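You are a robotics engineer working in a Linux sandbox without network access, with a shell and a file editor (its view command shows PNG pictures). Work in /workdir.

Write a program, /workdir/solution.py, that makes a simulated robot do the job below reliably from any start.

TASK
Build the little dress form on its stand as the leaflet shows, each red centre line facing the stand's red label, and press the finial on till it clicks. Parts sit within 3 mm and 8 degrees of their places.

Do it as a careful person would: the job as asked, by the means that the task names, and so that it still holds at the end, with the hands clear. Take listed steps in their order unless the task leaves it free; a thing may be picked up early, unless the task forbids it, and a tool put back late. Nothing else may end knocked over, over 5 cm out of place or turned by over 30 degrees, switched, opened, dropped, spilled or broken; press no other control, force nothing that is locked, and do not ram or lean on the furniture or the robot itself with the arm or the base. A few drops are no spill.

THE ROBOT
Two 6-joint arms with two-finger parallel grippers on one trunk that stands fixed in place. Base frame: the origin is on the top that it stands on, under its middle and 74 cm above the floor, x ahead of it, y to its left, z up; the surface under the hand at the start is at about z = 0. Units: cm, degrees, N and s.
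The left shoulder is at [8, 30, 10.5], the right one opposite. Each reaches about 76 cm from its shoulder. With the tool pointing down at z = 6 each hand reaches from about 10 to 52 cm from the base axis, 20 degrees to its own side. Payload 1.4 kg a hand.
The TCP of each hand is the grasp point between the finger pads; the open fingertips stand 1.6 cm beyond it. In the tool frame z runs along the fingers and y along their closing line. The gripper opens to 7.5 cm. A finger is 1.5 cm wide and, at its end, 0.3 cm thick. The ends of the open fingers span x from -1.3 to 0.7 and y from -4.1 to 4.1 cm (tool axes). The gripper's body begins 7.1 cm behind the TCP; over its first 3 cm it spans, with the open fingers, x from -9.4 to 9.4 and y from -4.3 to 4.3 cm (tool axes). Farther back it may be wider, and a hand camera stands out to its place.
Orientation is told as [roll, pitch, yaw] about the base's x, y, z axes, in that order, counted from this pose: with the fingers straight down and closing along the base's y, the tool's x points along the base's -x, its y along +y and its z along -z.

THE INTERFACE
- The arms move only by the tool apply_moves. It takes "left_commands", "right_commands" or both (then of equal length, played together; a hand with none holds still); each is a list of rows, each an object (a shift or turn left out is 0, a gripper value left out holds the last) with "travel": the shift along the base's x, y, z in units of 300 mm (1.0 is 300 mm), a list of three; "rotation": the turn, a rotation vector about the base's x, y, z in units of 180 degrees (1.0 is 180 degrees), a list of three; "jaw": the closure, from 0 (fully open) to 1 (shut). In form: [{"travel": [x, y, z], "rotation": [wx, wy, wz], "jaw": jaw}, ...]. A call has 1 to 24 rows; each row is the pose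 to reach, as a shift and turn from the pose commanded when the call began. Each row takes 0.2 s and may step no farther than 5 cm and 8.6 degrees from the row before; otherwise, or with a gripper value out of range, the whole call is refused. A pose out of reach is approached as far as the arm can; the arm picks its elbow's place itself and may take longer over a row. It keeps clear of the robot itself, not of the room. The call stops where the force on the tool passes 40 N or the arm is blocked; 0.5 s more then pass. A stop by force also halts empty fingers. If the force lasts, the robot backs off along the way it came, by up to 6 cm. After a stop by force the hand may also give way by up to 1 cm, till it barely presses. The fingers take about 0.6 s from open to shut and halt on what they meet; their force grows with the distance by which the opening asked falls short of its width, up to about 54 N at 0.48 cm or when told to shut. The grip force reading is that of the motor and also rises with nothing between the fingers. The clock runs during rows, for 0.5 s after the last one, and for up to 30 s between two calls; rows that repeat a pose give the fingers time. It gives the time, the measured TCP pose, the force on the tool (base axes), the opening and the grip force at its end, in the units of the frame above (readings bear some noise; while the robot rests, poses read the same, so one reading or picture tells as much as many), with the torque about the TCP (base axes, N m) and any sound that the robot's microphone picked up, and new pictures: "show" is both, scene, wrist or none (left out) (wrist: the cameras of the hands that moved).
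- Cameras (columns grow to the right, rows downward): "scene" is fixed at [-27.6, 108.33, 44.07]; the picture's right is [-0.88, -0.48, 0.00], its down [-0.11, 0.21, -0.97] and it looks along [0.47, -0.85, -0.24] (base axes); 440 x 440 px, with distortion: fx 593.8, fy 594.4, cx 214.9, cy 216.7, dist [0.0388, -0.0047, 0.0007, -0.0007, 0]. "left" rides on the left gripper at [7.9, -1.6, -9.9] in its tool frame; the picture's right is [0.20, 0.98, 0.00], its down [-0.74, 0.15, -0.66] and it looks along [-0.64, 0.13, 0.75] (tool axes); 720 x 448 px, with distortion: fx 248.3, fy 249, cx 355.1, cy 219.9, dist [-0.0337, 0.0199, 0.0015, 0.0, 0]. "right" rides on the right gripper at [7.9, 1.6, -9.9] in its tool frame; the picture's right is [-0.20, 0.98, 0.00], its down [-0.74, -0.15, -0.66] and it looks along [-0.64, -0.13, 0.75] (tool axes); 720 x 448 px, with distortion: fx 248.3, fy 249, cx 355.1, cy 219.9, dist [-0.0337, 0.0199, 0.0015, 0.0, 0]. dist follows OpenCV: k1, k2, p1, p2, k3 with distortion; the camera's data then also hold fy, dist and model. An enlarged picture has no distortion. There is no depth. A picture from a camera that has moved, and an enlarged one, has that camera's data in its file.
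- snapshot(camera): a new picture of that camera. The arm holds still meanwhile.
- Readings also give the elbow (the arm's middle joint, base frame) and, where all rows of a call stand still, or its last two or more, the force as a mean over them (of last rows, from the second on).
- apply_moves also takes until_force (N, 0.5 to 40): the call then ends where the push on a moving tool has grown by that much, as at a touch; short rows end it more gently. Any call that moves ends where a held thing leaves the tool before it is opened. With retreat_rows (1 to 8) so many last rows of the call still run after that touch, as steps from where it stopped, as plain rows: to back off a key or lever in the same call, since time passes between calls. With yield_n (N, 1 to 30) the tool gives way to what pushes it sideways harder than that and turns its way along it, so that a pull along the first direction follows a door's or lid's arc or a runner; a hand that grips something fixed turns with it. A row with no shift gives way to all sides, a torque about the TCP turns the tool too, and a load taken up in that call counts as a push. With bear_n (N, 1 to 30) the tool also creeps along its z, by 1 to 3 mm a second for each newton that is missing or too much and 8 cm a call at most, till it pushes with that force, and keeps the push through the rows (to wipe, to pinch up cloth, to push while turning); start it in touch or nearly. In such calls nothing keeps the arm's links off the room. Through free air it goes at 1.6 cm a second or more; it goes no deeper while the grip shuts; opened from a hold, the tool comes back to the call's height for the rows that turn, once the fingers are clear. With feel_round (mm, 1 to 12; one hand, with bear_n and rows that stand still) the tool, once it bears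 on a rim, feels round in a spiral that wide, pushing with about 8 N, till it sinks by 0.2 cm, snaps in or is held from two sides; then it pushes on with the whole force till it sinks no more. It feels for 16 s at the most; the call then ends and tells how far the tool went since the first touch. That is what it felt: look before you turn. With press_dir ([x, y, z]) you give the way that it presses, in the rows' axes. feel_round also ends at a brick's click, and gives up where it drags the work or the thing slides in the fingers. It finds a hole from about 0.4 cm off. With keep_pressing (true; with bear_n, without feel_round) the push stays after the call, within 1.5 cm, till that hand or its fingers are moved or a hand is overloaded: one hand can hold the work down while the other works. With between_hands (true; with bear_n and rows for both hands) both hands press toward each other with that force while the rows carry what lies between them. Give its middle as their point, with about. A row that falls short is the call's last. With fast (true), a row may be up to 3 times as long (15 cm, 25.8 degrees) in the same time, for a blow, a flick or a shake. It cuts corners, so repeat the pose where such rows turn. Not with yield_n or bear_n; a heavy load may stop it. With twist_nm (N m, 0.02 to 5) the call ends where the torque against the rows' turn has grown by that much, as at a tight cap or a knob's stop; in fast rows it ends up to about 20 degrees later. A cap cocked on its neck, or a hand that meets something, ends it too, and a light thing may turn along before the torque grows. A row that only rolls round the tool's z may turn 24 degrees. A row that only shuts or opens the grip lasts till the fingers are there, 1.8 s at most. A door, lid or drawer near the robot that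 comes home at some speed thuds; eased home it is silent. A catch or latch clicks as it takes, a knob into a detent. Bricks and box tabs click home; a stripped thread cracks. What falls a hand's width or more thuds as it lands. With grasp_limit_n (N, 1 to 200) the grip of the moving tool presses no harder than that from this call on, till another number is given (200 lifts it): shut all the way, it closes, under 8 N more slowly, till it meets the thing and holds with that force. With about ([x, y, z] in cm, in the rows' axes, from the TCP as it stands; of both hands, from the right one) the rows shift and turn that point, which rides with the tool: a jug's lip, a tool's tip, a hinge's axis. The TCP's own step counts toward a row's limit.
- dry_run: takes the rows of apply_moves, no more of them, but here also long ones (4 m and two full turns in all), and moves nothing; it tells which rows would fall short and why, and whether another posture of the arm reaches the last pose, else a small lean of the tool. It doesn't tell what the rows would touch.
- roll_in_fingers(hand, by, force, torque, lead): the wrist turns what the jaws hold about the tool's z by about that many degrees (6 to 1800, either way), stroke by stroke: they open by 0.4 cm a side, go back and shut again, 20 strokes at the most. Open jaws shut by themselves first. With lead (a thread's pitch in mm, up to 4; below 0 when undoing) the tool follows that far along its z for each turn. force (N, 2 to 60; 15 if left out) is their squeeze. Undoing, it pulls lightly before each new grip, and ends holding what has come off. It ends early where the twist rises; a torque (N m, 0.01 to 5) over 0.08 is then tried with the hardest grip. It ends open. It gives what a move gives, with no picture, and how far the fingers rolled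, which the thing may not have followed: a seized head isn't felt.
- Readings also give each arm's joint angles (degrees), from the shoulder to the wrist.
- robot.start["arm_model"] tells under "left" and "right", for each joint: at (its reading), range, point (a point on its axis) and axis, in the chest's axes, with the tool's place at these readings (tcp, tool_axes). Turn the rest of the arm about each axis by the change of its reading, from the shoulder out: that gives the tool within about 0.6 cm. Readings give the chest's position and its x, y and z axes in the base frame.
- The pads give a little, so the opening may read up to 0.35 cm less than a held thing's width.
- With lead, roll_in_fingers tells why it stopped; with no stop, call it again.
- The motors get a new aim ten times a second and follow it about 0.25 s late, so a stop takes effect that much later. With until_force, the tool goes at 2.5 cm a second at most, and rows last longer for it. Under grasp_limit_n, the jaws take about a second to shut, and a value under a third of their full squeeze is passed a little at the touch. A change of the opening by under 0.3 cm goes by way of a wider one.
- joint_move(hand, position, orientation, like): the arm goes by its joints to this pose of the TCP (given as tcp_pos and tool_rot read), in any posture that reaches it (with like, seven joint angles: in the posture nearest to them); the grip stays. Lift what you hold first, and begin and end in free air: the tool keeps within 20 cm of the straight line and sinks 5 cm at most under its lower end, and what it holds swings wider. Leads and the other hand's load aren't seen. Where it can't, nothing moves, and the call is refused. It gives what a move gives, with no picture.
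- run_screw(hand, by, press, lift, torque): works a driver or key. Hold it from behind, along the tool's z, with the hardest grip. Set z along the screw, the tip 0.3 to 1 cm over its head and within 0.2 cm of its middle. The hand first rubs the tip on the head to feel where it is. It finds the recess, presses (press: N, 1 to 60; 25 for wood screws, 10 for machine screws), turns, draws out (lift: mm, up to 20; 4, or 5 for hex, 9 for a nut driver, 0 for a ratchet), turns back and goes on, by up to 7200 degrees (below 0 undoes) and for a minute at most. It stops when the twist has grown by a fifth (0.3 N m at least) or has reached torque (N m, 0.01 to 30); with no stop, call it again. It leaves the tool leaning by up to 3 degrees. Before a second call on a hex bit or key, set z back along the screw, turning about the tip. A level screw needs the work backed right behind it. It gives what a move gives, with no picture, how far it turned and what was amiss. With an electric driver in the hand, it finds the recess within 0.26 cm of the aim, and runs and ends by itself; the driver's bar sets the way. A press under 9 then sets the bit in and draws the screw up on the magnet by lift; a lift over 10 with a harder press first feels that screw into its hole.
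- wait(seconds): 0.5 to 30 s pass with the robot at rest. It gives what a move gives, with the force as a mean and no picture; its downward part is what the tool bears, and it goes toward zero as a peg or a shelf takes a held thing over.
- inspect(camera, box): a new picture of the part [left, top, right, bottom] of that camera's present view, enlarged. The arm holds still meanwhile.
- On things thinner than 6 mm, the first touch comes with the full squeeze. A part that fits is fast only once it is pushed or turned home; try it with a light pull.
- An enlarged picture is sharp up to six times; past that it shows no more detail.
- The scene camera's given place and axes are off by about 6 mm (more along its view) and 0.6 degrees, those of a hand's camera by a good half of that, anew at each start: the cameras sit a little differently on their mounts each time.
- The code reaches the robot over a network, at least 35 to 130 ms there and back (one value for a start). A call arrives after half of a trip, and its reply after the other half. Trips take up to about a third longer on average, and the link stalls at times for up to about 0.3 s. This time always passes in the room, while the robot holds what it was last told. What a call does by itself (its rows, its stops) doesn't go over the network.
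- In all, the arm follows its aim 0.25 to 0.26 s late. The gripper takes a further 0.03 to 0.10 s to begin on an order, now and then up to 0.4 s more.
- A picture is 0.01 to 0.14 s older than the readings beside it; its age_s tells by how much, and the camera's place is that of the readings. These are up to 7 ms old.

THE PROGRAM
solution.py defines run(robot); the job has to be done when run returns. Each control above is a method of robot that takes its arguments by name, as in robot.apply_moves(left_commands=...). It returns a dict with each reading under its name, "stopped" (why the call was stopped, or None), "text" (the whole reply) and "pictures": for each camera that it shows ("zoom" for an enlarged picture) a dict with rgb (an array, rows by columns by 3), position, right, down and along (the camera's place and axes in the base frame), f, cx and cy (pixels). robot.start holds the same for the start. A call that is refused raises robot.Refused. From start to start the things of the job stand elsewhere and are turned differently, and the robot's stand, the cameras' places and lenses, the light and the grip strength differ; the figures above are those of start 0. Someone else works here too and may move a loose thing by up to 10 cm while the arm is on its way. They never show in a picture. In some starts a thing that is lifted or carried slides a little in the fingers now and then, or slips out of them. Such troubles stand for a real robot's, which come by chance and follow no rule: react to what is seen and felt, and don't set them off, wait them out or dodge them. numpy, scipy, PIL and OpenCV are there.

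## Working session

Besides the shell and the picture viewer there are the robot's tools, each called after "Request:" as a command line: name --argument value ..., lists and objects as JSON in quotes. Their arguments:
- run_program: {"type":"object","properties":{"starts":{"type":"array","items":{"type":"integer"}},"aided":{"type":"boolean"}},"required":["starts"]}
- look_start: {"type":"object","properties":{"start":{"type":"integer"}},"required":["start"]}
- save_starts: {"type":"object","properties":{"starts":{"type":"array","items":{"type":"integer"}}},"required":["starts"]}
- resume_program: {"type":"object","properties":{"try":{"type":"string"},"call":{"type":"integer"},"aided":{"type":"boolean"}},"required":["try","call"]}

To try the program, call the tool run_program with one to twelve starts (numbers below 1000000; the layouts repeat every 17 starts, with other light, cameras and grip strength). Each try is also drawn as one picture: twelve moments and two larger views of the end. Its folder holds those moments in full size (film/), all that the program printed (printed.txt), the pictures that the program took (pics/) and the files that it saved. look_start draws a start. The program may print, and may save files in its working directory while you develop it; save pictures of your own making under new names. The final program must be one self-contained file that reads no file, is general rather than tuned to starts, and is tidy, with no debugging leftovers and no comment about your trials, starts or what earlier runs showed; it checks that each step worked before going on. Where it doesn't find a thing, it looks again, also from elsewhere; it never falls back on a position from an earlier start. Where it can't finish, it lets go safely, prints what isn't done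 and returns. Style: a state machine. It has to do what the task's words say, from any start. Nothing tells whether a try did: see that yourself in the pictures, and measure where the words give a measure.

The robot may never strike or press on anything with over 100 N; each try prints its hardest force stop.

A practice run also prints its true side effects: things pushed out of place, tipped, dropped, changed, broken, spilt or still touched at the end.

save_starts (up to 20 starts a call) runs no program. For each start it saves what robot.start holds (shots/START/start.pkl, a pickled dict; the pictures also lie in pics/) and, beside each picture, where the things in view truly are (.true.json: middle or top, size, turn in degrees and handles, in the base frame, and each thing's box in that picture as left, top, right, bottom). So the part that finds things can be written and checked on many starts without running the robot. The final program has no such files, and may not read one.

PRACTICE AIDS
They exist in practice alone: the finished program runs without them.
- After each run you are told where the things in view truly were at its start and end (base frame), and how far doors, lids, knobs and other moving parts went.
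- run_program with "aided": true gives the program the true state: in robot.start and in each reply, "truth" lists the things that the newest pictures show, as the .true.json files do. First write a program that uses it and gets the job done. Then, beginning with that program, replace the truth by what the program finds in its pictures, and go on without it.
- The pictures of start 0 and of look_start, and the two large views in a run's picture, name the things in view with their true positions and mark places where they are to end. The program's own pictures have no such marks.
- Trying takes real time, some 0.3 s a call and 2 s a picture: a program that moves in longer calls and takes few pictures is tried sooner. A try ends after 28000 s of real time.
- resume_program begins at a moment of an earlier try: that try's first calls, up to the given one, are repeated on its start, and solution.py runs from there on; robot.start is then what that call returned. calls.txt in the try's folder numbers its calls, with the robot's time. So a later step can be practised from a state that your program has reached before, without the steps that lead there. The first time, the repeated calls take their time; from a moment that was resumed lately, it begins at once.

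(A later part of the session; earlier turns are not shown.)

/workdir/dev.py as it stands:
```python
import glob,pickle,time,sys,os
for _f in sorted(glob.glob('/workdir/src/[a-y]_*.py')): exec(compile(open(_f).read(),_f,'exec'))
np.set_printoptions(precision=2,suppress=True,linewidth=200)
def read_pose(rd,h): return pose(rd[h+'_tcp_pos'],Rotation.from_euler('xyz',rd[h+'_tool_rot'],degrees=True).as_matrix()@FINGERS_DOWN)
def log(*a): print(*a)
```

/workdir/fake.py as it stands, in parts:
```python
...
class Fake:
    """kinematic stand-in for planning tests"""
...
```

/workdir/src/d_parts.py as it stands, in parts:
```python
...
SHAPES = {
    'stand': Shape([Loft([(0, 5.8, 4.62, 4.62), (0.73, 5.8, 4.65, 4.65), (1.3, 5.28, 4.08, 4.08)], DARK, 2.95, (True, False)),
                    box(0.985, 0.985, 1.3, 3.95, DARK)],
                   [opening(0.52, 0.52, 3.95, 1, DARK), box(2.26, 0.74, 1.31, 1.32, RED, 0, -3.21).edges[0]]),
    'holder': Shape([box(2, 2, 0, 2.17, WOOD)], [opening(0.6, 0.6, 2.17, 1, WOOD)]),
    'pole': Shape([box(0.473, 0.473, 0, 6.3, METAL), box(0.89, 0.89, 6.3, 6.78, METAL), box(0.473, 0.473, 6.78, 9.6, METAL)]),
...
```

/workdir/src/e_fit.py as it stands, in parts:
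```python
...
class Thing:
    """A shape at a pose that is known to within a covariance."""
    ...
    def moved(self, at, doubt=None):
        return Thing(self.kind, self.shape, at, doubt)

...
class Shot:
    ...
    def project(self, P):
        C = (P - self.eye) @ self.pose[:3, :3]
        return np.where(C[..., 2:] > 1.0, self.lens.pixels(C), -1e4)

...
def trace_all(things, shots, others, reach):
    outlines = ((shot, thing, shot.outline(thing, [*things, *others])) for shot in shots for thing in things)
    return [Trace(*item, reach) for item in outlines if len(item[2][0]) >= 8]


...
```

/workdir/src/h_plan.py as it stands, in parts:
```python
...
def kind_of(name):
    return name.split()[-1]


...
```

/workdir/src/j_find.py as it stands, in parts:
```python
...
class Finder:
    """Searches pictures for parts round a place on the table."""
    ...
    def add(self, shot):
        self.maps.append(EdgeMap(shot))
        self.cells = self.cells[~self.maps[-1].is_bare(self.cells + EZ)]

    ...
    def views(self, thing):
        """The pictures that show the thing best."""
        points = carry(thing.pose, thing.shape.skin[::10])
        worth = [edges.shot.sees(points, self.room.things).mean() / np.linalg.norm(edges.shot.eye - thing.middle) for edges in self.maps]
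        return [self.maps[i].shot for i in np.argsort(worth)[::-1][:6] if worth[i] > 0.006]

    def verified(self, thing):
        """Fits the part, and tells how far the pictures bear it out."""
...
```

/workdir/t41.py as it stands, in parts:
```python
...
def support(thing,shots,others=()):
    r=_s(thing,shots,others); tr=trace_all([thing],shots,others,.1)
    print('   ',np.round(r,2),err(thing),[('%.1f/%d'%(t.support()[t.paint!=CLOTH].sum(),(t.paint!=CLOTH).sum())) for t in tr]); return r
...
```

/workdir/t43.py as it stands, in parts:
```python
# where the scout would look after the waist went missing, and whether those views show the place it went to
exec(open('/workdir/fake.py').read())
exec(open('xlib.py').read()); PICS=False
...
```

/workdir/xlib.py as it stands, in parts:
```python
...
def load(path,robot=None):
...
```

Request:
run_program --starts '[210,215,200,201,216,207,209,214]' --aided true

```text
start 210: the program ran to its end; ended at 949 s after 639 calls; force stops 0; side effects: none; picture: runs/029_start210/film.png
truly, at the start (base frame, cm): square form pole middle [45.6, 21.0, 5.4], turned -90.0 degrees; skirt cage middle [19.0, 5.2, 2.1], turned 89.0 degrees; hip section middle [30.3, -21.3, 4.0], turned -88.0 degrees; waist section middle [33.9, 30.6, 2.8], turned -122.0 degrees; bust section middle [48.3, 32.0, 4.8], turned -27.0 degrees; neck section middle [30.3, 18.0, 2.5], turned -70.0 degrees; form arm middle [39.0, 13.5, 4.2], turned 87.0 degrees; form arm middle [42.0, 45.4, 3.6], turned -176.0 degrees; neck plate middle [49.6, -6.2, 1.0], turned 99.0 degrees; wooden finial middle [22.5, -22.9, 2.1], turned 162.0 degrees; blue project board middle [35.6, 8.0, 1.4], turned -90.0 degrees; small form stand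 middle [31.6, 8.0, 2.6], turned -90.0 degrees; dress form leaflet middle [65.4, 8.0, 13.3], turned -90.0 degrees
truly, at the end (base frame, cm): square form pole middle [31.6, 8.0, 6.8], turned -90.0 degrees; skirt cage middle [31.6, 8.0, 8.1], turned 90.0 degrees; hip section middle [31.8, 8.0, 13.0], turned -90.0 degrees; waist section middle [31.6, 8.0, 17.4], turned -90.0 degrees; bust section middle [31.2, 8.0, 22.6], turned -91.0 degrees; neck section middle [31.6, 8.0, 27.5], turned -92.0 degrees; form arm middle [31.5, 2.2, 21.3], turned -91.0 degrees; form arm middle [31.6, 13.9, 21.3], turned 89.0 degrees; neck plate middle [31.6, 8.0, 28.4], turned 114.0 degrees; wooden finial middle [31.6, 8.0, 30.3], turned -178.0 degrees
..................................................................................................................................................................................................................................................................................................................................................................................................................................................................................................................................................................................................................................................................................................................................................................................................................................................................................................................................................................................................................................................................................................................................................................................................................................................................................................................................................................................................................................................................................................................................................................................................................................................................................................................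.................................................................................................................................................................................................................................................................................................................................................................................................................................................................................................................................................................................................................................................................................................................................................................................................................................................................................

start 215: the program ran to its end; ended at 272 s after 117 calls; force stops 0; side effects: none; picture: runs/029_start215/film.png
truly, at the start (base frame, cm): square form pole middle [45.6, 21.0, 5.4], turned -90.0 degrees; skirt cage middle [38.9, 33.4, 2.1], turned 25.0 degrees; hip section middle [47.7, -12.4, 4.0], turned 121.0 degrees; waist section middle [33.4, 24.4, 2.8], turned -11.0 degrees; bust section middle [46.5, 12.5, 4.8], turned -77.0 degrees; neck section middle [15.6, -1.7, 2.3], turned -124.0 degrees; form arm middle [49.1, 1.0, 4.2], turned 103.0 degrees; form arm middle [17.8, 6.2, 4.2], turned 32.0 degrees; neck plate middle [35.4, -12.2, 1.0], turned -13.0 degrees; wooden finial middle [38.5, 17.3, 2.1], turned 35.0 degrees; blue project board middle [35.6, 8.0, 1.4], turned -90.0 degrees; small form stand middle [31.6, 8.0, 2.6], turned -90.0 degrees; dress form leaflet middle [65.9, 9.2, 13.3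], turned -89.0 degrees
truly, at the end (base frame, cm): square form pole middle [45.6, 21.0, 5.4], turned -90.0 degrees; skirt cage middle [38.9, 33.4, 2.1], turned 25.0 degrees; hip section middle [47.7, -12.4, 4.0], turned 121.0 degrees; waist section middle [33.4, 24.4, 2.8], turned -11.0 degrees; neck section middle [15.6, -1.7, 2.3], turned -124.0 degrees; form arm middle [49.1, 1.0, 4.2], turned 103.0 degrees; form arm middle [21.4, 27.5, 4.2], turned 59.0 degrees; neck plate middle [35.4, -12.2, 1.0], turned -13.0 degrees; wooden finial middle [21.7, -7.0, 2.1], turned 23.0 degrees
........................................................................................................................................................................................................................................................................................................................................................................................................................................................................................................................................................................................................................................................................................................................................................................................................................................................................................................................................................................................................................................................................................................................................................................................................................................................................................................................................................................................................................................................................................................................................................................................................................................................................................................................................................................................................................................................................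...........................................................................................................................................................................................................................................................................................................................................................................................................................................................................................................................................................................................................................................................................................................................

start 200: the program ran to its end; ended at 1136 s after 789 calls; force stops 0; side effects: none; picture: runs/029_start200/film.png
truly, at the start (base frame, cm): square form pole middle [45.6, 11.0, 5.4], turned -90.0 degrees; skirt cage middle [36.9, 26.6, 2.1], turned -112.0 degrees; hip section middle [38.0, -37.0, 3.9], turned -11.0 degrees; waist section middle [14.9, 16.2, 2.6], turned -179.0 degrees; bust section middle [50.8, 27.5, 4.8], turned -144.0 degrees; neck section middle [27.4, -11.8, 2.5], turned 147.0 degrees; form arm middle [39.2, -2.9, 4.2], turned 171.0 degrees; form arm middle [25.2, 8.9, 4.2], turned -39.0 degrees; neck plate middle [21.6, 0.5, 1.0], turned 0.0 degrees; wooden finial middle [26.1, -24.0, 2.1], turned -86.0 degrees; blue project board middle [35.6, -2.0, 1.4], turned -90.0 degrees; small form stand middle [31.6, -2.0, 2.6], turned -90.0 degrees; dress form leaflet middle [65.4, -2.0, 13.3], turned -90.0 degrees
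truly, at the end (base frame, cm): square form pole middle [31.6, -2.0, 6.8], turned -180.0 degrees; skirt cage middle [31.6, -2.0, 8.1], turned 90.0 degrees; hip section middle [31.8, -2.0, 13.0], turned -90.0 degrees; waist section middle [31.6, -2.0, 17.4], turned -90.0 degrees; bust section middle [31.2, -2.0, 22.6], turned -90.0 degrees; neck section middle [31.6, -2.0, 27.5], turned -89.0 degrees; form arm middle [31.7, -7.8, 21.3], turned -90.0 degrees; form arm middle [31.6, 3.9, 21.3], turned 90.0 degrees
.......................................................................................................................................................................................................................................................................................................................................................................................................................................................................................................................................................................................................................................................................................................................................................................................................................................................................................................................................................................................................................................................................................................................................................................................................................................................................................................................................................................................................................................................................................................................................................................................................................................................................................................................................................................................................................................................................................................................................................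............................................................................................................................................................................................................................................................................................................................................................................................................................................................................................................................................................................................................................................

start 201: the program ran to its end; ended at 923 s after 641 calls; force stops 0; side effects: none; picture: runs/029_start201/film.png
truly, at the start (base frame, cm): square form pole middle [45.6, 16.0, 5.4], turned -90.0 degrees; skirt cage middle [20.0, 8.0, 2.1], turned 5.0 degrees; hip section middle [38.2, -20.6, 4.0], turned -123.0 degrees; waist section middle [38.6, 13.6, 2.8], turned 4.0 degrees; bust section middle [45.1, 36.3, 4.8], turned -94.0 degrees; neck section middle [25.1, -7.8, 2.5], turned -41.0 degrees; form arm middle [54.0, 27.2, 4.2], turned -7.0 degrees; neck plate middle [41.7, 5.9, 1.0], turned 59.0 degrees; wooden finial middle [23.6, -0.4, 2.1], turned -38.0 degrees; blue project board middle [35.6, 3.0, 1.4], turned -90.0 degrees; small form stand middle [31.6, 3.0, 2.6], turned -90.0 degrees; dress form leaflet middle [65.4, 3.0, 13.3], turned -90.0 degrees
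truly, at the end (base frame, cm): square form pole middle [31.6, 3.0, 6.8], turned -90.0 degrees; skirt cage middle [31.6, 3.0, 8.1], turned -90.0 degrees; hip section middle [31.8, 3.0, 13.0], turned -90.0 degrees; waist section middle [31.5, 3.0, 17.4], turned -91.0 degrees; bust section middle [31.1, 3.0, 22.6], turned -92.0 degrees; neck section middle [31.5, 3.0, 27.5], turned -92.0 degrees; form arm middle [31.4, -2.9, 21.3], turned -92.0 degrees; form arm middle [31.7, 8.8, 21.3], turned 88.0 degrees; neck plate middle [31.6, 2.9, 28.4], turned 11.0 degrees; wooden finial middle [31.5, 3.0, 30.3], turned -2.0 degrees
......................................................................................................................................................................................................................................................................................................................................................................................................................................................................................................................................................................................................................................................................................................................................................................................................................................................................................................................................................................................................................................................................................................................................................................................................................................................................................................................................................................................................................................................................................................................................................................................................................................................................................................................................................................................................................................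.............................................................................................................................................................................................................................................................................................................................................................................................................................................................................................................................................................................................................................................................................................................................................................

start 216: the program ran to its end; ended at 1065 s after 706 calls; force stops 0; side effects: none; picture: runs/029_start216/film.png
truly, at the start (base frame, cm): square form pole middle [45.6, 1.0, 5.4], turned -90.0 degrees; skirt cage middle [14.2, 20.2, 1.8], turned 150.0 degrees; hip section middle [32.5, -48.1, 3.8], turned 8.0 degrees; waist section middle [29.7, 22.8, 2.7], turned -85.0 degrees; bust section middle [47.5, 15.2, 4.8], turned -85.0 degrees; neck section middle [43.1, -13.2, 2.5], turned 157.0 degrees; form arm middle [7.1, -13.6, 3.6], turned 81.0 degrees; form arm middle [16.8, 12.3, 4.2], turned -91.0 degrees; neck plate middle [46.9, -42.4, 1.0], turned 65.0 degrees; wooden finial middle [7.8, -4.5, 1.5], turned -55.0 degrees; blue project board middle [35.6, -12.0, 1.4], turned -90.0 degrees; small form stand middle [31.6, -12.0, 2.6], turned -90.0 degrees; dress form leaflet middle [65.4, -12.0, 13.3], turned -90.0 degrees
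truly, at the end (base frame, cm): square form pole middle [31.6, -12.0, 6.8], turned -180.0 degrees; skirt cage middle [31.6, -12.0, 8.1], turned 90.0 degrees; hip section middle [31.8, -12.0, 13.0], turned -90.0 degrees; waist section middle [31.6, -12.0, 17.4], turned -90.0 degrees; bust section middle [31.3, -12.0, 22.6], turned -89.0 degrees; neck section middle [31.7, -12.0, 27.5], turned -89.0 degrees; form arm middle [31.7, -17.8, 21.3], turned -89.0 degrees; form arm middle [31.6, -6.1, 21.3], turned 90.0 degrees; neck plate middle [31.7, -12.0, 28.4], turned 118.0 degrees; wooden finial middle [31.6, -12.0, 30.3], turned -174.0 degrees; blue denim shorts middle [16.7, 77.0, 0.5], its own corners (two of the hem, then the upper outer ends) [[40.5, 108.6, 1.3], [40.4, 45.4, 0.8], [-7.4, 57.2, 0.8], [-7.4, 96.5, 1.7]], the middle of its top edge [-7.5, 77.0, 0.4], 100% lying open; small form stand middle [31.6, -12.0, 2.6], turned -90.0 degrees; blue project board middle [35.6, -12.0, 1.4], turned -90.0 degrees
.....................................................................................................................................................................................................................................................................................................................................................................................................................................................................................................................................................................................................................................................................................................................................................................................................................................................................................................................................................................................................................................................................................................................................................................................................................................................................................................................................................................................................................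..............................................................................................................................................................................................................................................................................................................................................................................................................................................................................................................................................................................................................................................................................................................................................................................................................................................................................................................................................................................................................................................................................................................................................................................

start 207: the program ran to its end; ended at 926 s after 637 calls; force stops 0; side effects: none; picture: runs/029_start207/film.png
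truly, at the start (base frame, cm): square form pole middle [45.6, 21.0, 5.4], turned -90.0 degrees; hip section middle [49.1, -18.9, 4.0], turned 121.0 degrees; waist section middle [32.0, 26.5, 2.8], turned -129.0 degrees; bust section middle [40.6, 35.7, 4.8], turned -89.0 degrees; neck section middle [48.8, 11.7, 2.5], turned 19.0 degrees; form arm middle [27.0, -29.8, 3.6], turned 24.0 degrees; form arm middle [35.4, 17.4, 4.2], turned -65.0 degrees; neck plate middle [41.1, -2.2, 1.0], turned -103.0 degrees; wooden finial middle [39.0, -8.3, 2.1], turned 45.0 degrees; blue project board middle [35.6, 8.0, 1.4], turned -90.0 degrees; small form stand middle [31.6, 8.0, 2.6], turned -90.0 degrees; dress form leaflet middle [65.4, 8.0, 13.3], turned -90.0 degrees
truly, at the end (base frame, cm): skirt cage middle [31.6, 8.0, 8.1], turned -90.0 degrees; hip section middle [31.9, 8.0, 13.0], turned -90.0 degrees; waist section middle [31.7, 7.9, 17.4], turned -90.0 degrees; bust section middle [31.3, 7.9, 22.6], turned -91.0 degrees; neck section middle [31.7, 7.9, 27.5], turned -92.0 degrees; form arm middle [31.6, 2.0, 21.3], turned -91.0 degrees; form arm middle [31.8, 13.8, 21.3], turned 89.0 degrees; neck plate middle [31.7, 7.9, 28.4], turned -69.0 degrees; wooden finial middle [31.7, 7.9, 30.3], turned 67.0 degrees
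................................................................................................................................................................................................................................................................................................................................................................................................................................................................................................................................................................................................................................................................................................................................................................................................................................................................................................................................................................................................................................................................................................................................................................................................................................................................................................................................................................................................................................................................................................................................................................................................................................................................................................................................................................................................................................................................................................................................................................................................................................................................................................................................................................................................................................................................................................................................................................................................................................................................................................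...................................................................................................

start 209: the program ran to its end; ended at 1106 s after 744 calls; force stops 0; side effects: none; picture: runs/029_start209/film.png
truly, at the start (base frame, cm): square form pole middle [45.6, 1.0, 5.4], turned -90.0 degrees; skirt cage middle [42.3, 20.9, 2.1], turned 90.0 degrees; hip section middle [23.4, -27.8, 4.0], turned -59.0 degrees; waist section middle [20.8, 11.0, 2.8], turned -121.0 degrees; bust section middle [46.6, -7.7, 4.8], turned -139.0 degrees; neck section middle [31.2, -0.7, 2.5], turned -102.0 degrees; form arm middle [11.6, -17.2, 1.4], turned 87.0 degrees; form arm middle [27.6, 24.8, 3.6], turned 32.0 degrees; neck plate middle [23.6, -0.7, 1.0], turned -32.0 degrees; wooden finial middle [24.1, -10.1, 2.1], turned -177.0 degrees; blue project board middle [35.6, -12.0, 1.4], turned -90.0 degrees; small form stand middle [31.6, -12.0, 2.6], turned -90.0 degrees; dress form leaflet middle [65.8, -11.4, 13.3], turned -89.0 degrees
truly, at the end (base frame, cm): square form pole middle [31.6, -12.0, 6.8], turned -180.0 degrees; skirt cage middle [31.7, -12.0, 8.1], turned 90.0 degrees; hip section middle [31.8, -11.9, 13.0], turned -90.0 degrees; waist section middle [31.6, -11.9, 17.4], turned -90.0 degrees; bust section middle [31.2, -11.9, 22.6], turned -89.0 degrees; neck section middle [31.7, -11.8, 27.5], turned -89.0 degrees; form arm middle [31.7, -17.7, 21.3], turned -89.0 degrees; form arm middle [31.6, -6.0, 21.3], turned 91.0 degrees; neck plate middle [31.7, -11.8, 28.4], turned 5.0 degrees; wooden finial middle [31.7, -11.8, 30.3], turned 153.0 degrees; small form stand middle [31.6, -12.0, 2.6], turned -90.0 degrees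; blue project board middle [35.6, -12.0, 1.4], turned -90.0 degrees
...........................................................................................................................................................................................................................................................................................................................................................................................................................................................................................................................................................................................................................................................................................................................................................................................................................................................................................................................................................................................................................................................................................................................................................................................................................................................................................................................................................................................................................................................................................................................................................................................................................................................................................................................................................................................................................................................................................................................................................................................................................................................................................................................................................................................................................................................................................................................................................................................................................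........................................................................................................................................................................

start 214: the program ran to its end; ended at 878 s after 630 calls; force stops 0; side effects: none; picture: runs/029_start214/film.png
truly, at the start (base frame, cm): square form pole middle [45.6, 11.0, 5.4], turned -90.0 degrees; skirt cage middle [25.1, -14.2, 2.1], turned -45.0 degrees; hip section middle [20.9, -1.7, 4.0], turned -172.0 degrees; waist section middle [37.9, 33.0, 2.7], turned -76.0 degrees; bust section middle [50.2, 31.1, 4.8], turned -131.0 degrees; neck section middle [41.0, 12.6, 2.5], turned -26.0 degrees; form arm middle [22.3, -23.9, 4.2], turned 112.0 degrees; form arm middle [33.8, 36.9, 1.3], turned 177.0 degrees; neck plate middle [40.4, -9.7, 1.0], turned -152.0 degrees; wooden finial middle [42.2, -1.2, 2.1], turned -160.0 degrees; blue project board middle [35.6, -2.0, 1.4], turned -90.0 degrees; small form stand middle [31.6, -2.0, 2.6], turned -90.0 degrees; dress form leaflet middle [65.4, -2.0, 13.3], turned -90.0 degrees; teal project board middle [36.7, -2.0, -19.1], turned -90.0 degrees
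truly, at the end (base frame, cm): square form pole middle [31.6, -2.0, 6.8], turned 180.0 degrees; skirt cage middle [31.7, -2.0, 8.1], turned -90.0 degrees; hip section middle [31.9, -2.0, 13.0], turned -90.0 degrees; waist section middle [31.6, -2.1, 17.4], turned -90.0 degrees; bust section middle [31.3, -2.0, 22.6], turned -91.0 degrees; neck section middle [31.7, -2.0, 27.5], turned -91.0 degrees; form arm middle [31.6, -7.9, 21.3], turned -91.0 degrees; form arm middle [31.8, 3.8, 21.3], turned 89.0 degrees; neck plate middle [31.7, -2.1, 28.4], turned -115.0 degrees; wooden finial middle [31.7, -2.0, 30.3], turned -64.0 degrees
...........................................................................................................................................................................................................................................................................................................................................................................................................................................................................................................................................................................................................................................................................................................................................................................................................................................................................................................................................................................................................................................................................................................................................................................................................................................................................................................................................................................................................................................................................................................................................................................................................................................................................................................................................................................................................................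........................................................................................................................................................................................................................................................................................................................................................................................................................................................................................................................................................................................................................................................................................................................................................................
```

```bash
cd /workdir; for r in runs/029_*; do echo "--- $r $(grep -o 'rss [0-9]*' $r/printed.txt)"; grep -E "TROUBLE|stopped:|SEARCH|no viewpoint|Not done|built|Traceback|Error" $r/printed.txt | cut -c1-130 | uniq -c; done; awk '/^== /{for(i=1;i<=NF;i++) if($i=="call") n=$(i+1)} n>=40' runs/029_start215/printed.txt | cut -c1-170 | grep -v "^rss" | head -70
```

```text
--- runs/029_start200 rss 396
      1    [646] stopped: stopped in row 18 (right hand): the held thing left the tool; the commanded pose is now the measured one
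      1 TROUBLE Trouble('the part has left the fingers')
      1 == SEARCH plate call 647 clock 922.9 real 1655 cpu 167
      1    [675] stopped: stopped in row 18 (right hand): the held thing left the tool; the commanded pose is now the measured one
      1 TROUBLE Trouble('the part has left the fingers')
      1 == SEARCH plate call 675 clock 982.4 real 1748 cpu 185
      1 The form is built and the finial has clicked.
--- runs/029_start201 rss 387
      1 The form is built and the finial has clicked.
--- runs/029_start207 rss 385
      1 The form is built and the finial has clicked.
--- runs/029_start209 rss 380
      1 == SEARCH first arm call 408 clock 608.9 real 1064 cpu 119
      1 The form is built and the finial has clicked.
--- runs/029_start210 rss 462
      1 == SEARCH plate call 497 clock 736.6 real 1368 cpu 148
      1 The form is built and the finial has clicked.
--- runs/029_start214 rss 384
      1 The form is built and the finial has clicked.
--- runs/029_start215 rss 472
      8 TROUBLE Trouble('there is no way to take the pole')
      1 Not done: pole, cage, hip, waist, bust, first arm, second arm, neck, plate, finial not in place (there is no way to take the pole)
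--- runs/029_start216 rss 461
      1 == SEARCH pole call 87 clock 205.0 real 431 cpu 75
      1 == SEARCH first arm call 379 clock 568.3 real 1019 cpu 110
      1 TROUBLE Trouble('the fingers missed the finial')
      1 The form is built and the finial has clicked.
== CHOOSE None call 63 clock 189.9 real 529 cpu 178
   plan second arm -inf left grip yaw 0 tilt 5 w 2.7 stage [21.61 27.95  0.6 ] yaw 60.0 lean 0.0
== FETCH second arm call 63 clock 189.9 real 531 cpu 179
      round plate 0.72
      round neck 0.94
      round second arm 0.92
      refit 0.90 #68 arm [18.26  6.42  0.51] yaw 32.0 lean 0.2 TRUE d[ 0.07  0.12 -0.09] yaw 32 tilt 0 (own yaw 32)
   at [ 0.02 -0.02 -0.04] [ 0.1 -0.4 -0.2]
   gap 2.41 2.7011543194931753
== SET_DOWN second arm call 73 clock 206.2 real 552 cpu 180
      round waist 0.93
      round finial 0.88
      round cage 0.76
      refit 0.95 #77 arm [21.72 28.14  6.9 ] yaw 60.1 lean 1.2 TRUE d[ 0.07  0.12 -0.1 ] yaw 60 tilt 1 (own yaw 60)
   slid 0.27 0.8
   down [ 0.01 -0.11 -0.03] [0.2 0.4 0.9]
      refit 0.87 #84 arm [21.65 27.83  0.55] yaw 60.0 lean 0.1 TRUE d[ 0.06  0.08 -0.05] yaw 59 tilt 0 (own yaw 60)
== CHOOSE second arm call 84 clock 220.5 real 577 cpu 181
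   plan finial -inf left grip yaw -45 tilt 15 w 2.3 stage [21.78 -7.05  0.6 ] yaw -20.0 lean 0.0
== FETCH finial call 84 clock 220.5 real 578 cpu 183
      round stand 0.86
      round finial 0.88
      round pole 0.69
      refit 0.93 #89 finial [38.58 17.34  0.64] yaw -7.3 lean 0.1 TRUE d[0.02 0.01 0.05] yaw 35 tilt 0 (own yaw -8)
   at [ 0.   -0.04 -0.11] [ 0.3 -0.2 -0.5]
   gap 2.09 2.3078157578531058
== SET_DOWN finial call 96 clock 238.5 real 596 cpu 183
      round plate 0.77
      round first arm 0.91
      refit 0.97 #100 finial [21.81 -7.14  4.77] yaw -19.9 lean 0.7 TRUE d[ 0.04 -0.08 -0.12] yaw 23 tilt 0 (own yaw -20)
   slid 0.08 0.2
   down [ 0.12 -0.04 -0.06] [ 1.2 -0.2  2.8]
      refit 0.93 #107 finial [21.93 -7.05  0.59] yaw -20.0 lean 0.0 TRUE d[ 0.05 -0.01 -0.  ] yaw 23 tilt 0 (own yaw -20)
== CHOOSE finial call 107 clock 252.4 real 620 cpu 184
   plan pole 4 None
TROUBLE Trouble('there is no way to take the pole')
== RECOVER finial call 107 clock 252.4 real 621 cpu 184
== CHOOSE finial call 108 clock 254.3 real 622 cpu 184
   plan pole 4 None
TROUBLE Trouble('there is no way to take the pole')
== RECOVER finial call 108 clock 254.3 real 623 cpu 185
== CHOOSE finial call 109 clock 255.8 real 625 cpu 185
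   plan pole 4 None
TROUBLE Trouble('there is no way to take the pole')
== RECOVER finial call 109 clock 255.8 real 625 cpu 185
== CHOOSE finial call 110 clock 257.3 real 627 cpu 185
   plan pole 4 None
TROUBLE Trouble('there is no way to take the pole')
== RECOVER finial call 110 clock 257.3 real 628 cpu 186
== CHOOSE finial call 111 clock 258.8 real 629 cpu 186
   plan pole 4 None
TROUBLE Trouble('there is no way to take the pole')
== RECOVER finial call 111 clock 258.8 real 630 cpu 186
== CHOOSE finial call 112 clock 260.3 real 631 cpu 186
   plan pole 4 None
TROUBLE Trouble('there is no way to take the pole')
== RECOVER finial call 112 clock 260.3 real 632 cpu 187
== CHOOSE finial call 113 clock 261.8 real 633 cpu 187
   plan pole 4 None
TROUBLE Trouble('there is no way to take the pole')
== RECOVER finial call 113 clock 261.8 real 634 cpu 187
== CHOOSE finial call 114 clock 263.3 real 635 cpu 187
   plan pole 4 None
TROUBLE Trouble('there is no way to take the pole')
== RECOVER finial call 114 clock 263.3 real 636 cpu 187
== CHOOSE finial call 115 clock 264.8 real 637 cpu 187
== PUT_AWAY finial call 115 clock 264.8 real 637 cpu 188
== LOWER finial call 115 clock 264.8 real 637 cpu 188
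== WITHDRAW finial call 115 clock 264.8 real 637 cpu 188
Not done: pole, cage, hip, waist, bust, first arm, second arm, neck, plate, finial not in place (there is no way to take the pole).
```

```bash
cd /workdir && awk '/^== /{for(i=1;i<=NF;i++) if($i=="call") n=$(i+1)} n<40' runs/029_start215/printed.txt | cut -c1-170; ls runs/029_start215/*.pkl; ls runs/029_start215/pics | head -40
```

```text
== SURVEY None call 0 clock 0.0 real 0 cpu 1
      find stand False [0.56 0.17 0.16]
   found stand stand [31.72  8.02  0.65] yaw -90.2 lean 0.4 TRUE d[0.03 0.03 0.03] yaw -90 tilt 0 (own yaw -91)
      find holder False [0.57 0.57 0.14]
   found holder holder [45.7  21.    0.61] yaw -0.8 lean 0.7
      find hip False [0.41 0.09 0.08]
      find bust False [0.36 0.33 0.17]
      find waist False [0.58 0.49 0.13]
   found waist waist [33.5  24.34  0.57] yaw -10.3 lean 1.0 TRUE d[ 0.04 -0.07 -0.03] yaw -11 tilt 0 (own yaw -11)
      find cage False [0.48 0.23 0.21]
      find pole False [0.41 0.41 0.17 0.41]
      find arm False [0.4  0.37 0.46]
      find arm False [0.4  0.37 0.46]
      find neck False [0.47 0.46 0.15]
      find finial False [0.76 0.   0.  ]
   found finial finial [38.58 17.29  0.69] yaw -7.3 lean 0.1 TRUE d[ 0.01 -0.04  0.1 ] yaw 35 tilt 0 (own yaw -8)
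      find plate False [0.71 0.38 0.31]
   found plate plate [ 35.64 -12.16   0.57] yaw 1.0 lean 0.9
      find hip True [0.41 0.09 0.07 0.18 0.21 0.17 0.09 0.17 0.15]
      find bust True [0.36 0.33 0.17 0.15 0.16 0.15 0.14 0.14 0.15]
      find cage True [0.48 0.23 0.21 0.38 0.38 0.38 0.19 0.22 0.21]
   found cage cage [38.88 33.41  0.66] yaw 24.9 lean 0.3 TRUE d[-0.02 -0.02  0.06] yaw 25 tilt 0 (own yaw 25)
      find pole True [0.41 0.41 0.   0.41 0.3  0.48 0.53 0.32 0.31 0.41]
   found pole pole [55.58 29.43  0.35] yaw -40.9 lean 85.4 TRUE d[ 9.31  3.56 -4.52] yaw -90 tilt 0 (own yaw -41)
      find arm True [0.4  0.37 0.46 0.19 0.16 0.29 0.24 0.1  0.15]
   found first arm arm [18.22  6.2   0.54] yaw 28.5 lean 0.7 TRUE d[ 0.03 -0.05 -0.06] yaw 32 tilt 0 (own yaw 28)
      find arm True [0.37 0.28 0.36 0.19 0.16 0.29 0.24 0.1  0.15]
      find neck True [0.47 0.47 0.16 0.18 0.14 0.17 0.15 0.15 0.15]
   found neck neck [16.27 -1.75  0.38] yaw -120.9 lean 15.9 TRUE d[-0.01  0.02 -0.06] yaw -124 tilt 18 (own yaw -121)
      find hip False [0.41 0.17 0.16]
      find bust False [0.39 0.34 0.16]
      find arm False [0.38 0.34 0.29]
      find hip True [0.41 0.17 0.16 0.17 0.22 0.17 0.14 0.2  0.16]
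      refit 0.72 #55 hip [ 48.22 -12.35   0.54] yaw 121.1 lean 0.4 TRUE d[ 0.16 -0.1  -0.06] yaw 121 tilt 0 (own yaw 121)
   found hip hip [ 48.22 -12.35   0.54] yaw 121.1 lean 0.4 TRUE d[ 0.16 -0.1  -0.06] yaw 121 tilt 0 (own yaw 121)
      find bust True [0.39 0.34 0.16 0.14 0.15 0.15 0.11 0.15 0.13]
      refit 0.75 #59 bust [47.19 12.71  0.56] yaw -76.0 lean 0.4 TRUE d[ 0.16  0.03 -0.04] yaw -77 tilt 0 (own yaw -76)
   found bust bust [47.19 12.71  0.56] yaw -76.0 lean 0.4 TRUE d[ 0.16  0.03 -0.04] yaw -77 tilt 0 (own yaw -76)
      find arm True [0.38 0.3  0.28 0.18 0.25 0.2  0.21 0.15 0.05]
      refit 0.83 #63 arm [49.24  1.33  0.6 ] yaw 102.6 lean 0.4 TRUE d[ 0.06 -0.06 -0.  ] yaw 103 tilt 0 (own yaw 102)
   found second arm arm [49.24  1.33  0.6 ] yaw 102.6 lean 0.4 TRUE d[ 0.06 -0.06 -0.  ] yaw 103 tilt 0 (own yaw 102)
runs/029_start215/calls.pkl
runs/029_start215/finder_0039.pkl
runs/029_start215/finder_0051.pkl
runs/029_start215/start.pkl
runs/029_start215/state_0063_CHOOSE.pkl
runs/029_start215/state_0084_CHOOSE.pkl
runs/029_start215/state_0107_CHOOSE.pkl
runs/029_start215/state_0107_RECOVER.pkl
runs/029_start215/state_0108_CHOOSE.pkl
runs/029_start215/state_0108_RECOVER.pkl
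runs/029_start215/state_0109_CHOOSE.pkl
runs/029_start215/state_0109_RECOVER.pkl
runs/029_start215/state_0110_CHOOSE.pkl
runs/029_start215/state_0110_RECOVER.pkl
runs/029_start215/state_0111_CHOOSE.pkl
runs/029_start215/state_0111_RECOVER.pkl
runs/029_start215/state_0112_CHOOSE.pkl
runs/029_start215/state_0112_RECOVER.pkl
runs/029_start215/state_0113_CHOOSE.pkl
runs/029_start215/state_0113_RECOVER.pkl
runs/029_start215/state_0114_CHOOSE.pkl
runs/029_start215/state_0114_RECOVER.pkl
runs/029_start215/state_0115_CHOOSE.pkl
000_left.json
000_left.png
000_right.json
000_right.png
000_scene.json
000_scene.png
003_left.json
003_left.png
007_right.json
007_right.png
012_left.json
012_left.png
016_left.json
016_left.png
020_left.json
020_left.png
024_left.json
024_left.png
029_left.json
029_left.png
035_right.json
035_right.png
038_right.json
038_right.png
042_right.json
042_right.png
046_right.json
046_right.png
050_right.json
050_right.png
058_left.json
058_left.png
061_left.json
061_left.png
065_left.json
065_left.png
069_left.json
069_left.png
070_zoom.json
070_zoom.png
```

```bash
cd /workdir && cat > t45.py <<'E'
# overlays of the true parts in the finder's best views: t45.py RUN FINDERFILE kinds
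exec(open('/workdir/fake.py').read())
exec(open('xlib.py').read()); PICS=False
run,f=sys.argv[1:3]
eyes,shots,cells=load(f'runs/{run}/{f}.pkl',Fake(0)); job=load(sorted(glob.glob(f'runs/{run}/state_*'))[0],Fake(0))
fd=Finder(eyes.room,eyes.room.board[:3,3],58)
for s in shots: fd.add(s)
rows=[]
for name in sys.argv[3:]:
    name=name.replace('_',' ')
    t=job.parts['holder'].moved(job.parts['holder'].pose) if name=='pole' else job.parts[name]
    t=Thing(kind_of(name),SHAPES[kind_of(name)],t.pose)
    print(name,fd.verified(t)); row=[]
    for s in fd.views(t):
        c=s.project(t.middle); r=int(1.25*t.shape.radius*s.lens.f[0]/np.linalg.norm(s.eye-t.middle))+4; k=300/(2*r)
        im=cv2.warpAffine(np.ascontiguousarray(s.lens.rgb[...,::-1]),np.array([[k,0,150-k*c[0]],[0,k,150-k*c[1]]]),(300,300),flags=cv2.INTER_CUBIC)
        v=0
        for tr in trace_all([t],[s],fd.room.things,0.1):
            v=tr.support().mean()
            for u,x in list(zip(s.project(tr.P),tr.support()))[::3]: cv2.circle(im,tuple((150+k*(u-c)).astype(int).tolist()),1,(0,255,0) if x>.4 else (255,0,255),-1)
        cv2.putText(im,'%.2f d%.0f %s'%(v,np.linalg.norm(s.eye-t.middle),'L' if s.located else '-'),(3,14),0,.5,(0,0,255),1); row.append(im)
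    rows.append(np.hstack(row+[np.zeros((300,300,3),'u1')]*(6-len(row))))
cv2.imwrite('v/a.jpg',np.vstack(rows))
E
python3 t45.py 029_start215 finder_0039 hip bust pole second_arm
```

```text
hip 0.41444510044276994
bust 0.3589608747353891
pole 0.3499506868297924
second arm 0.46910672069526416
```

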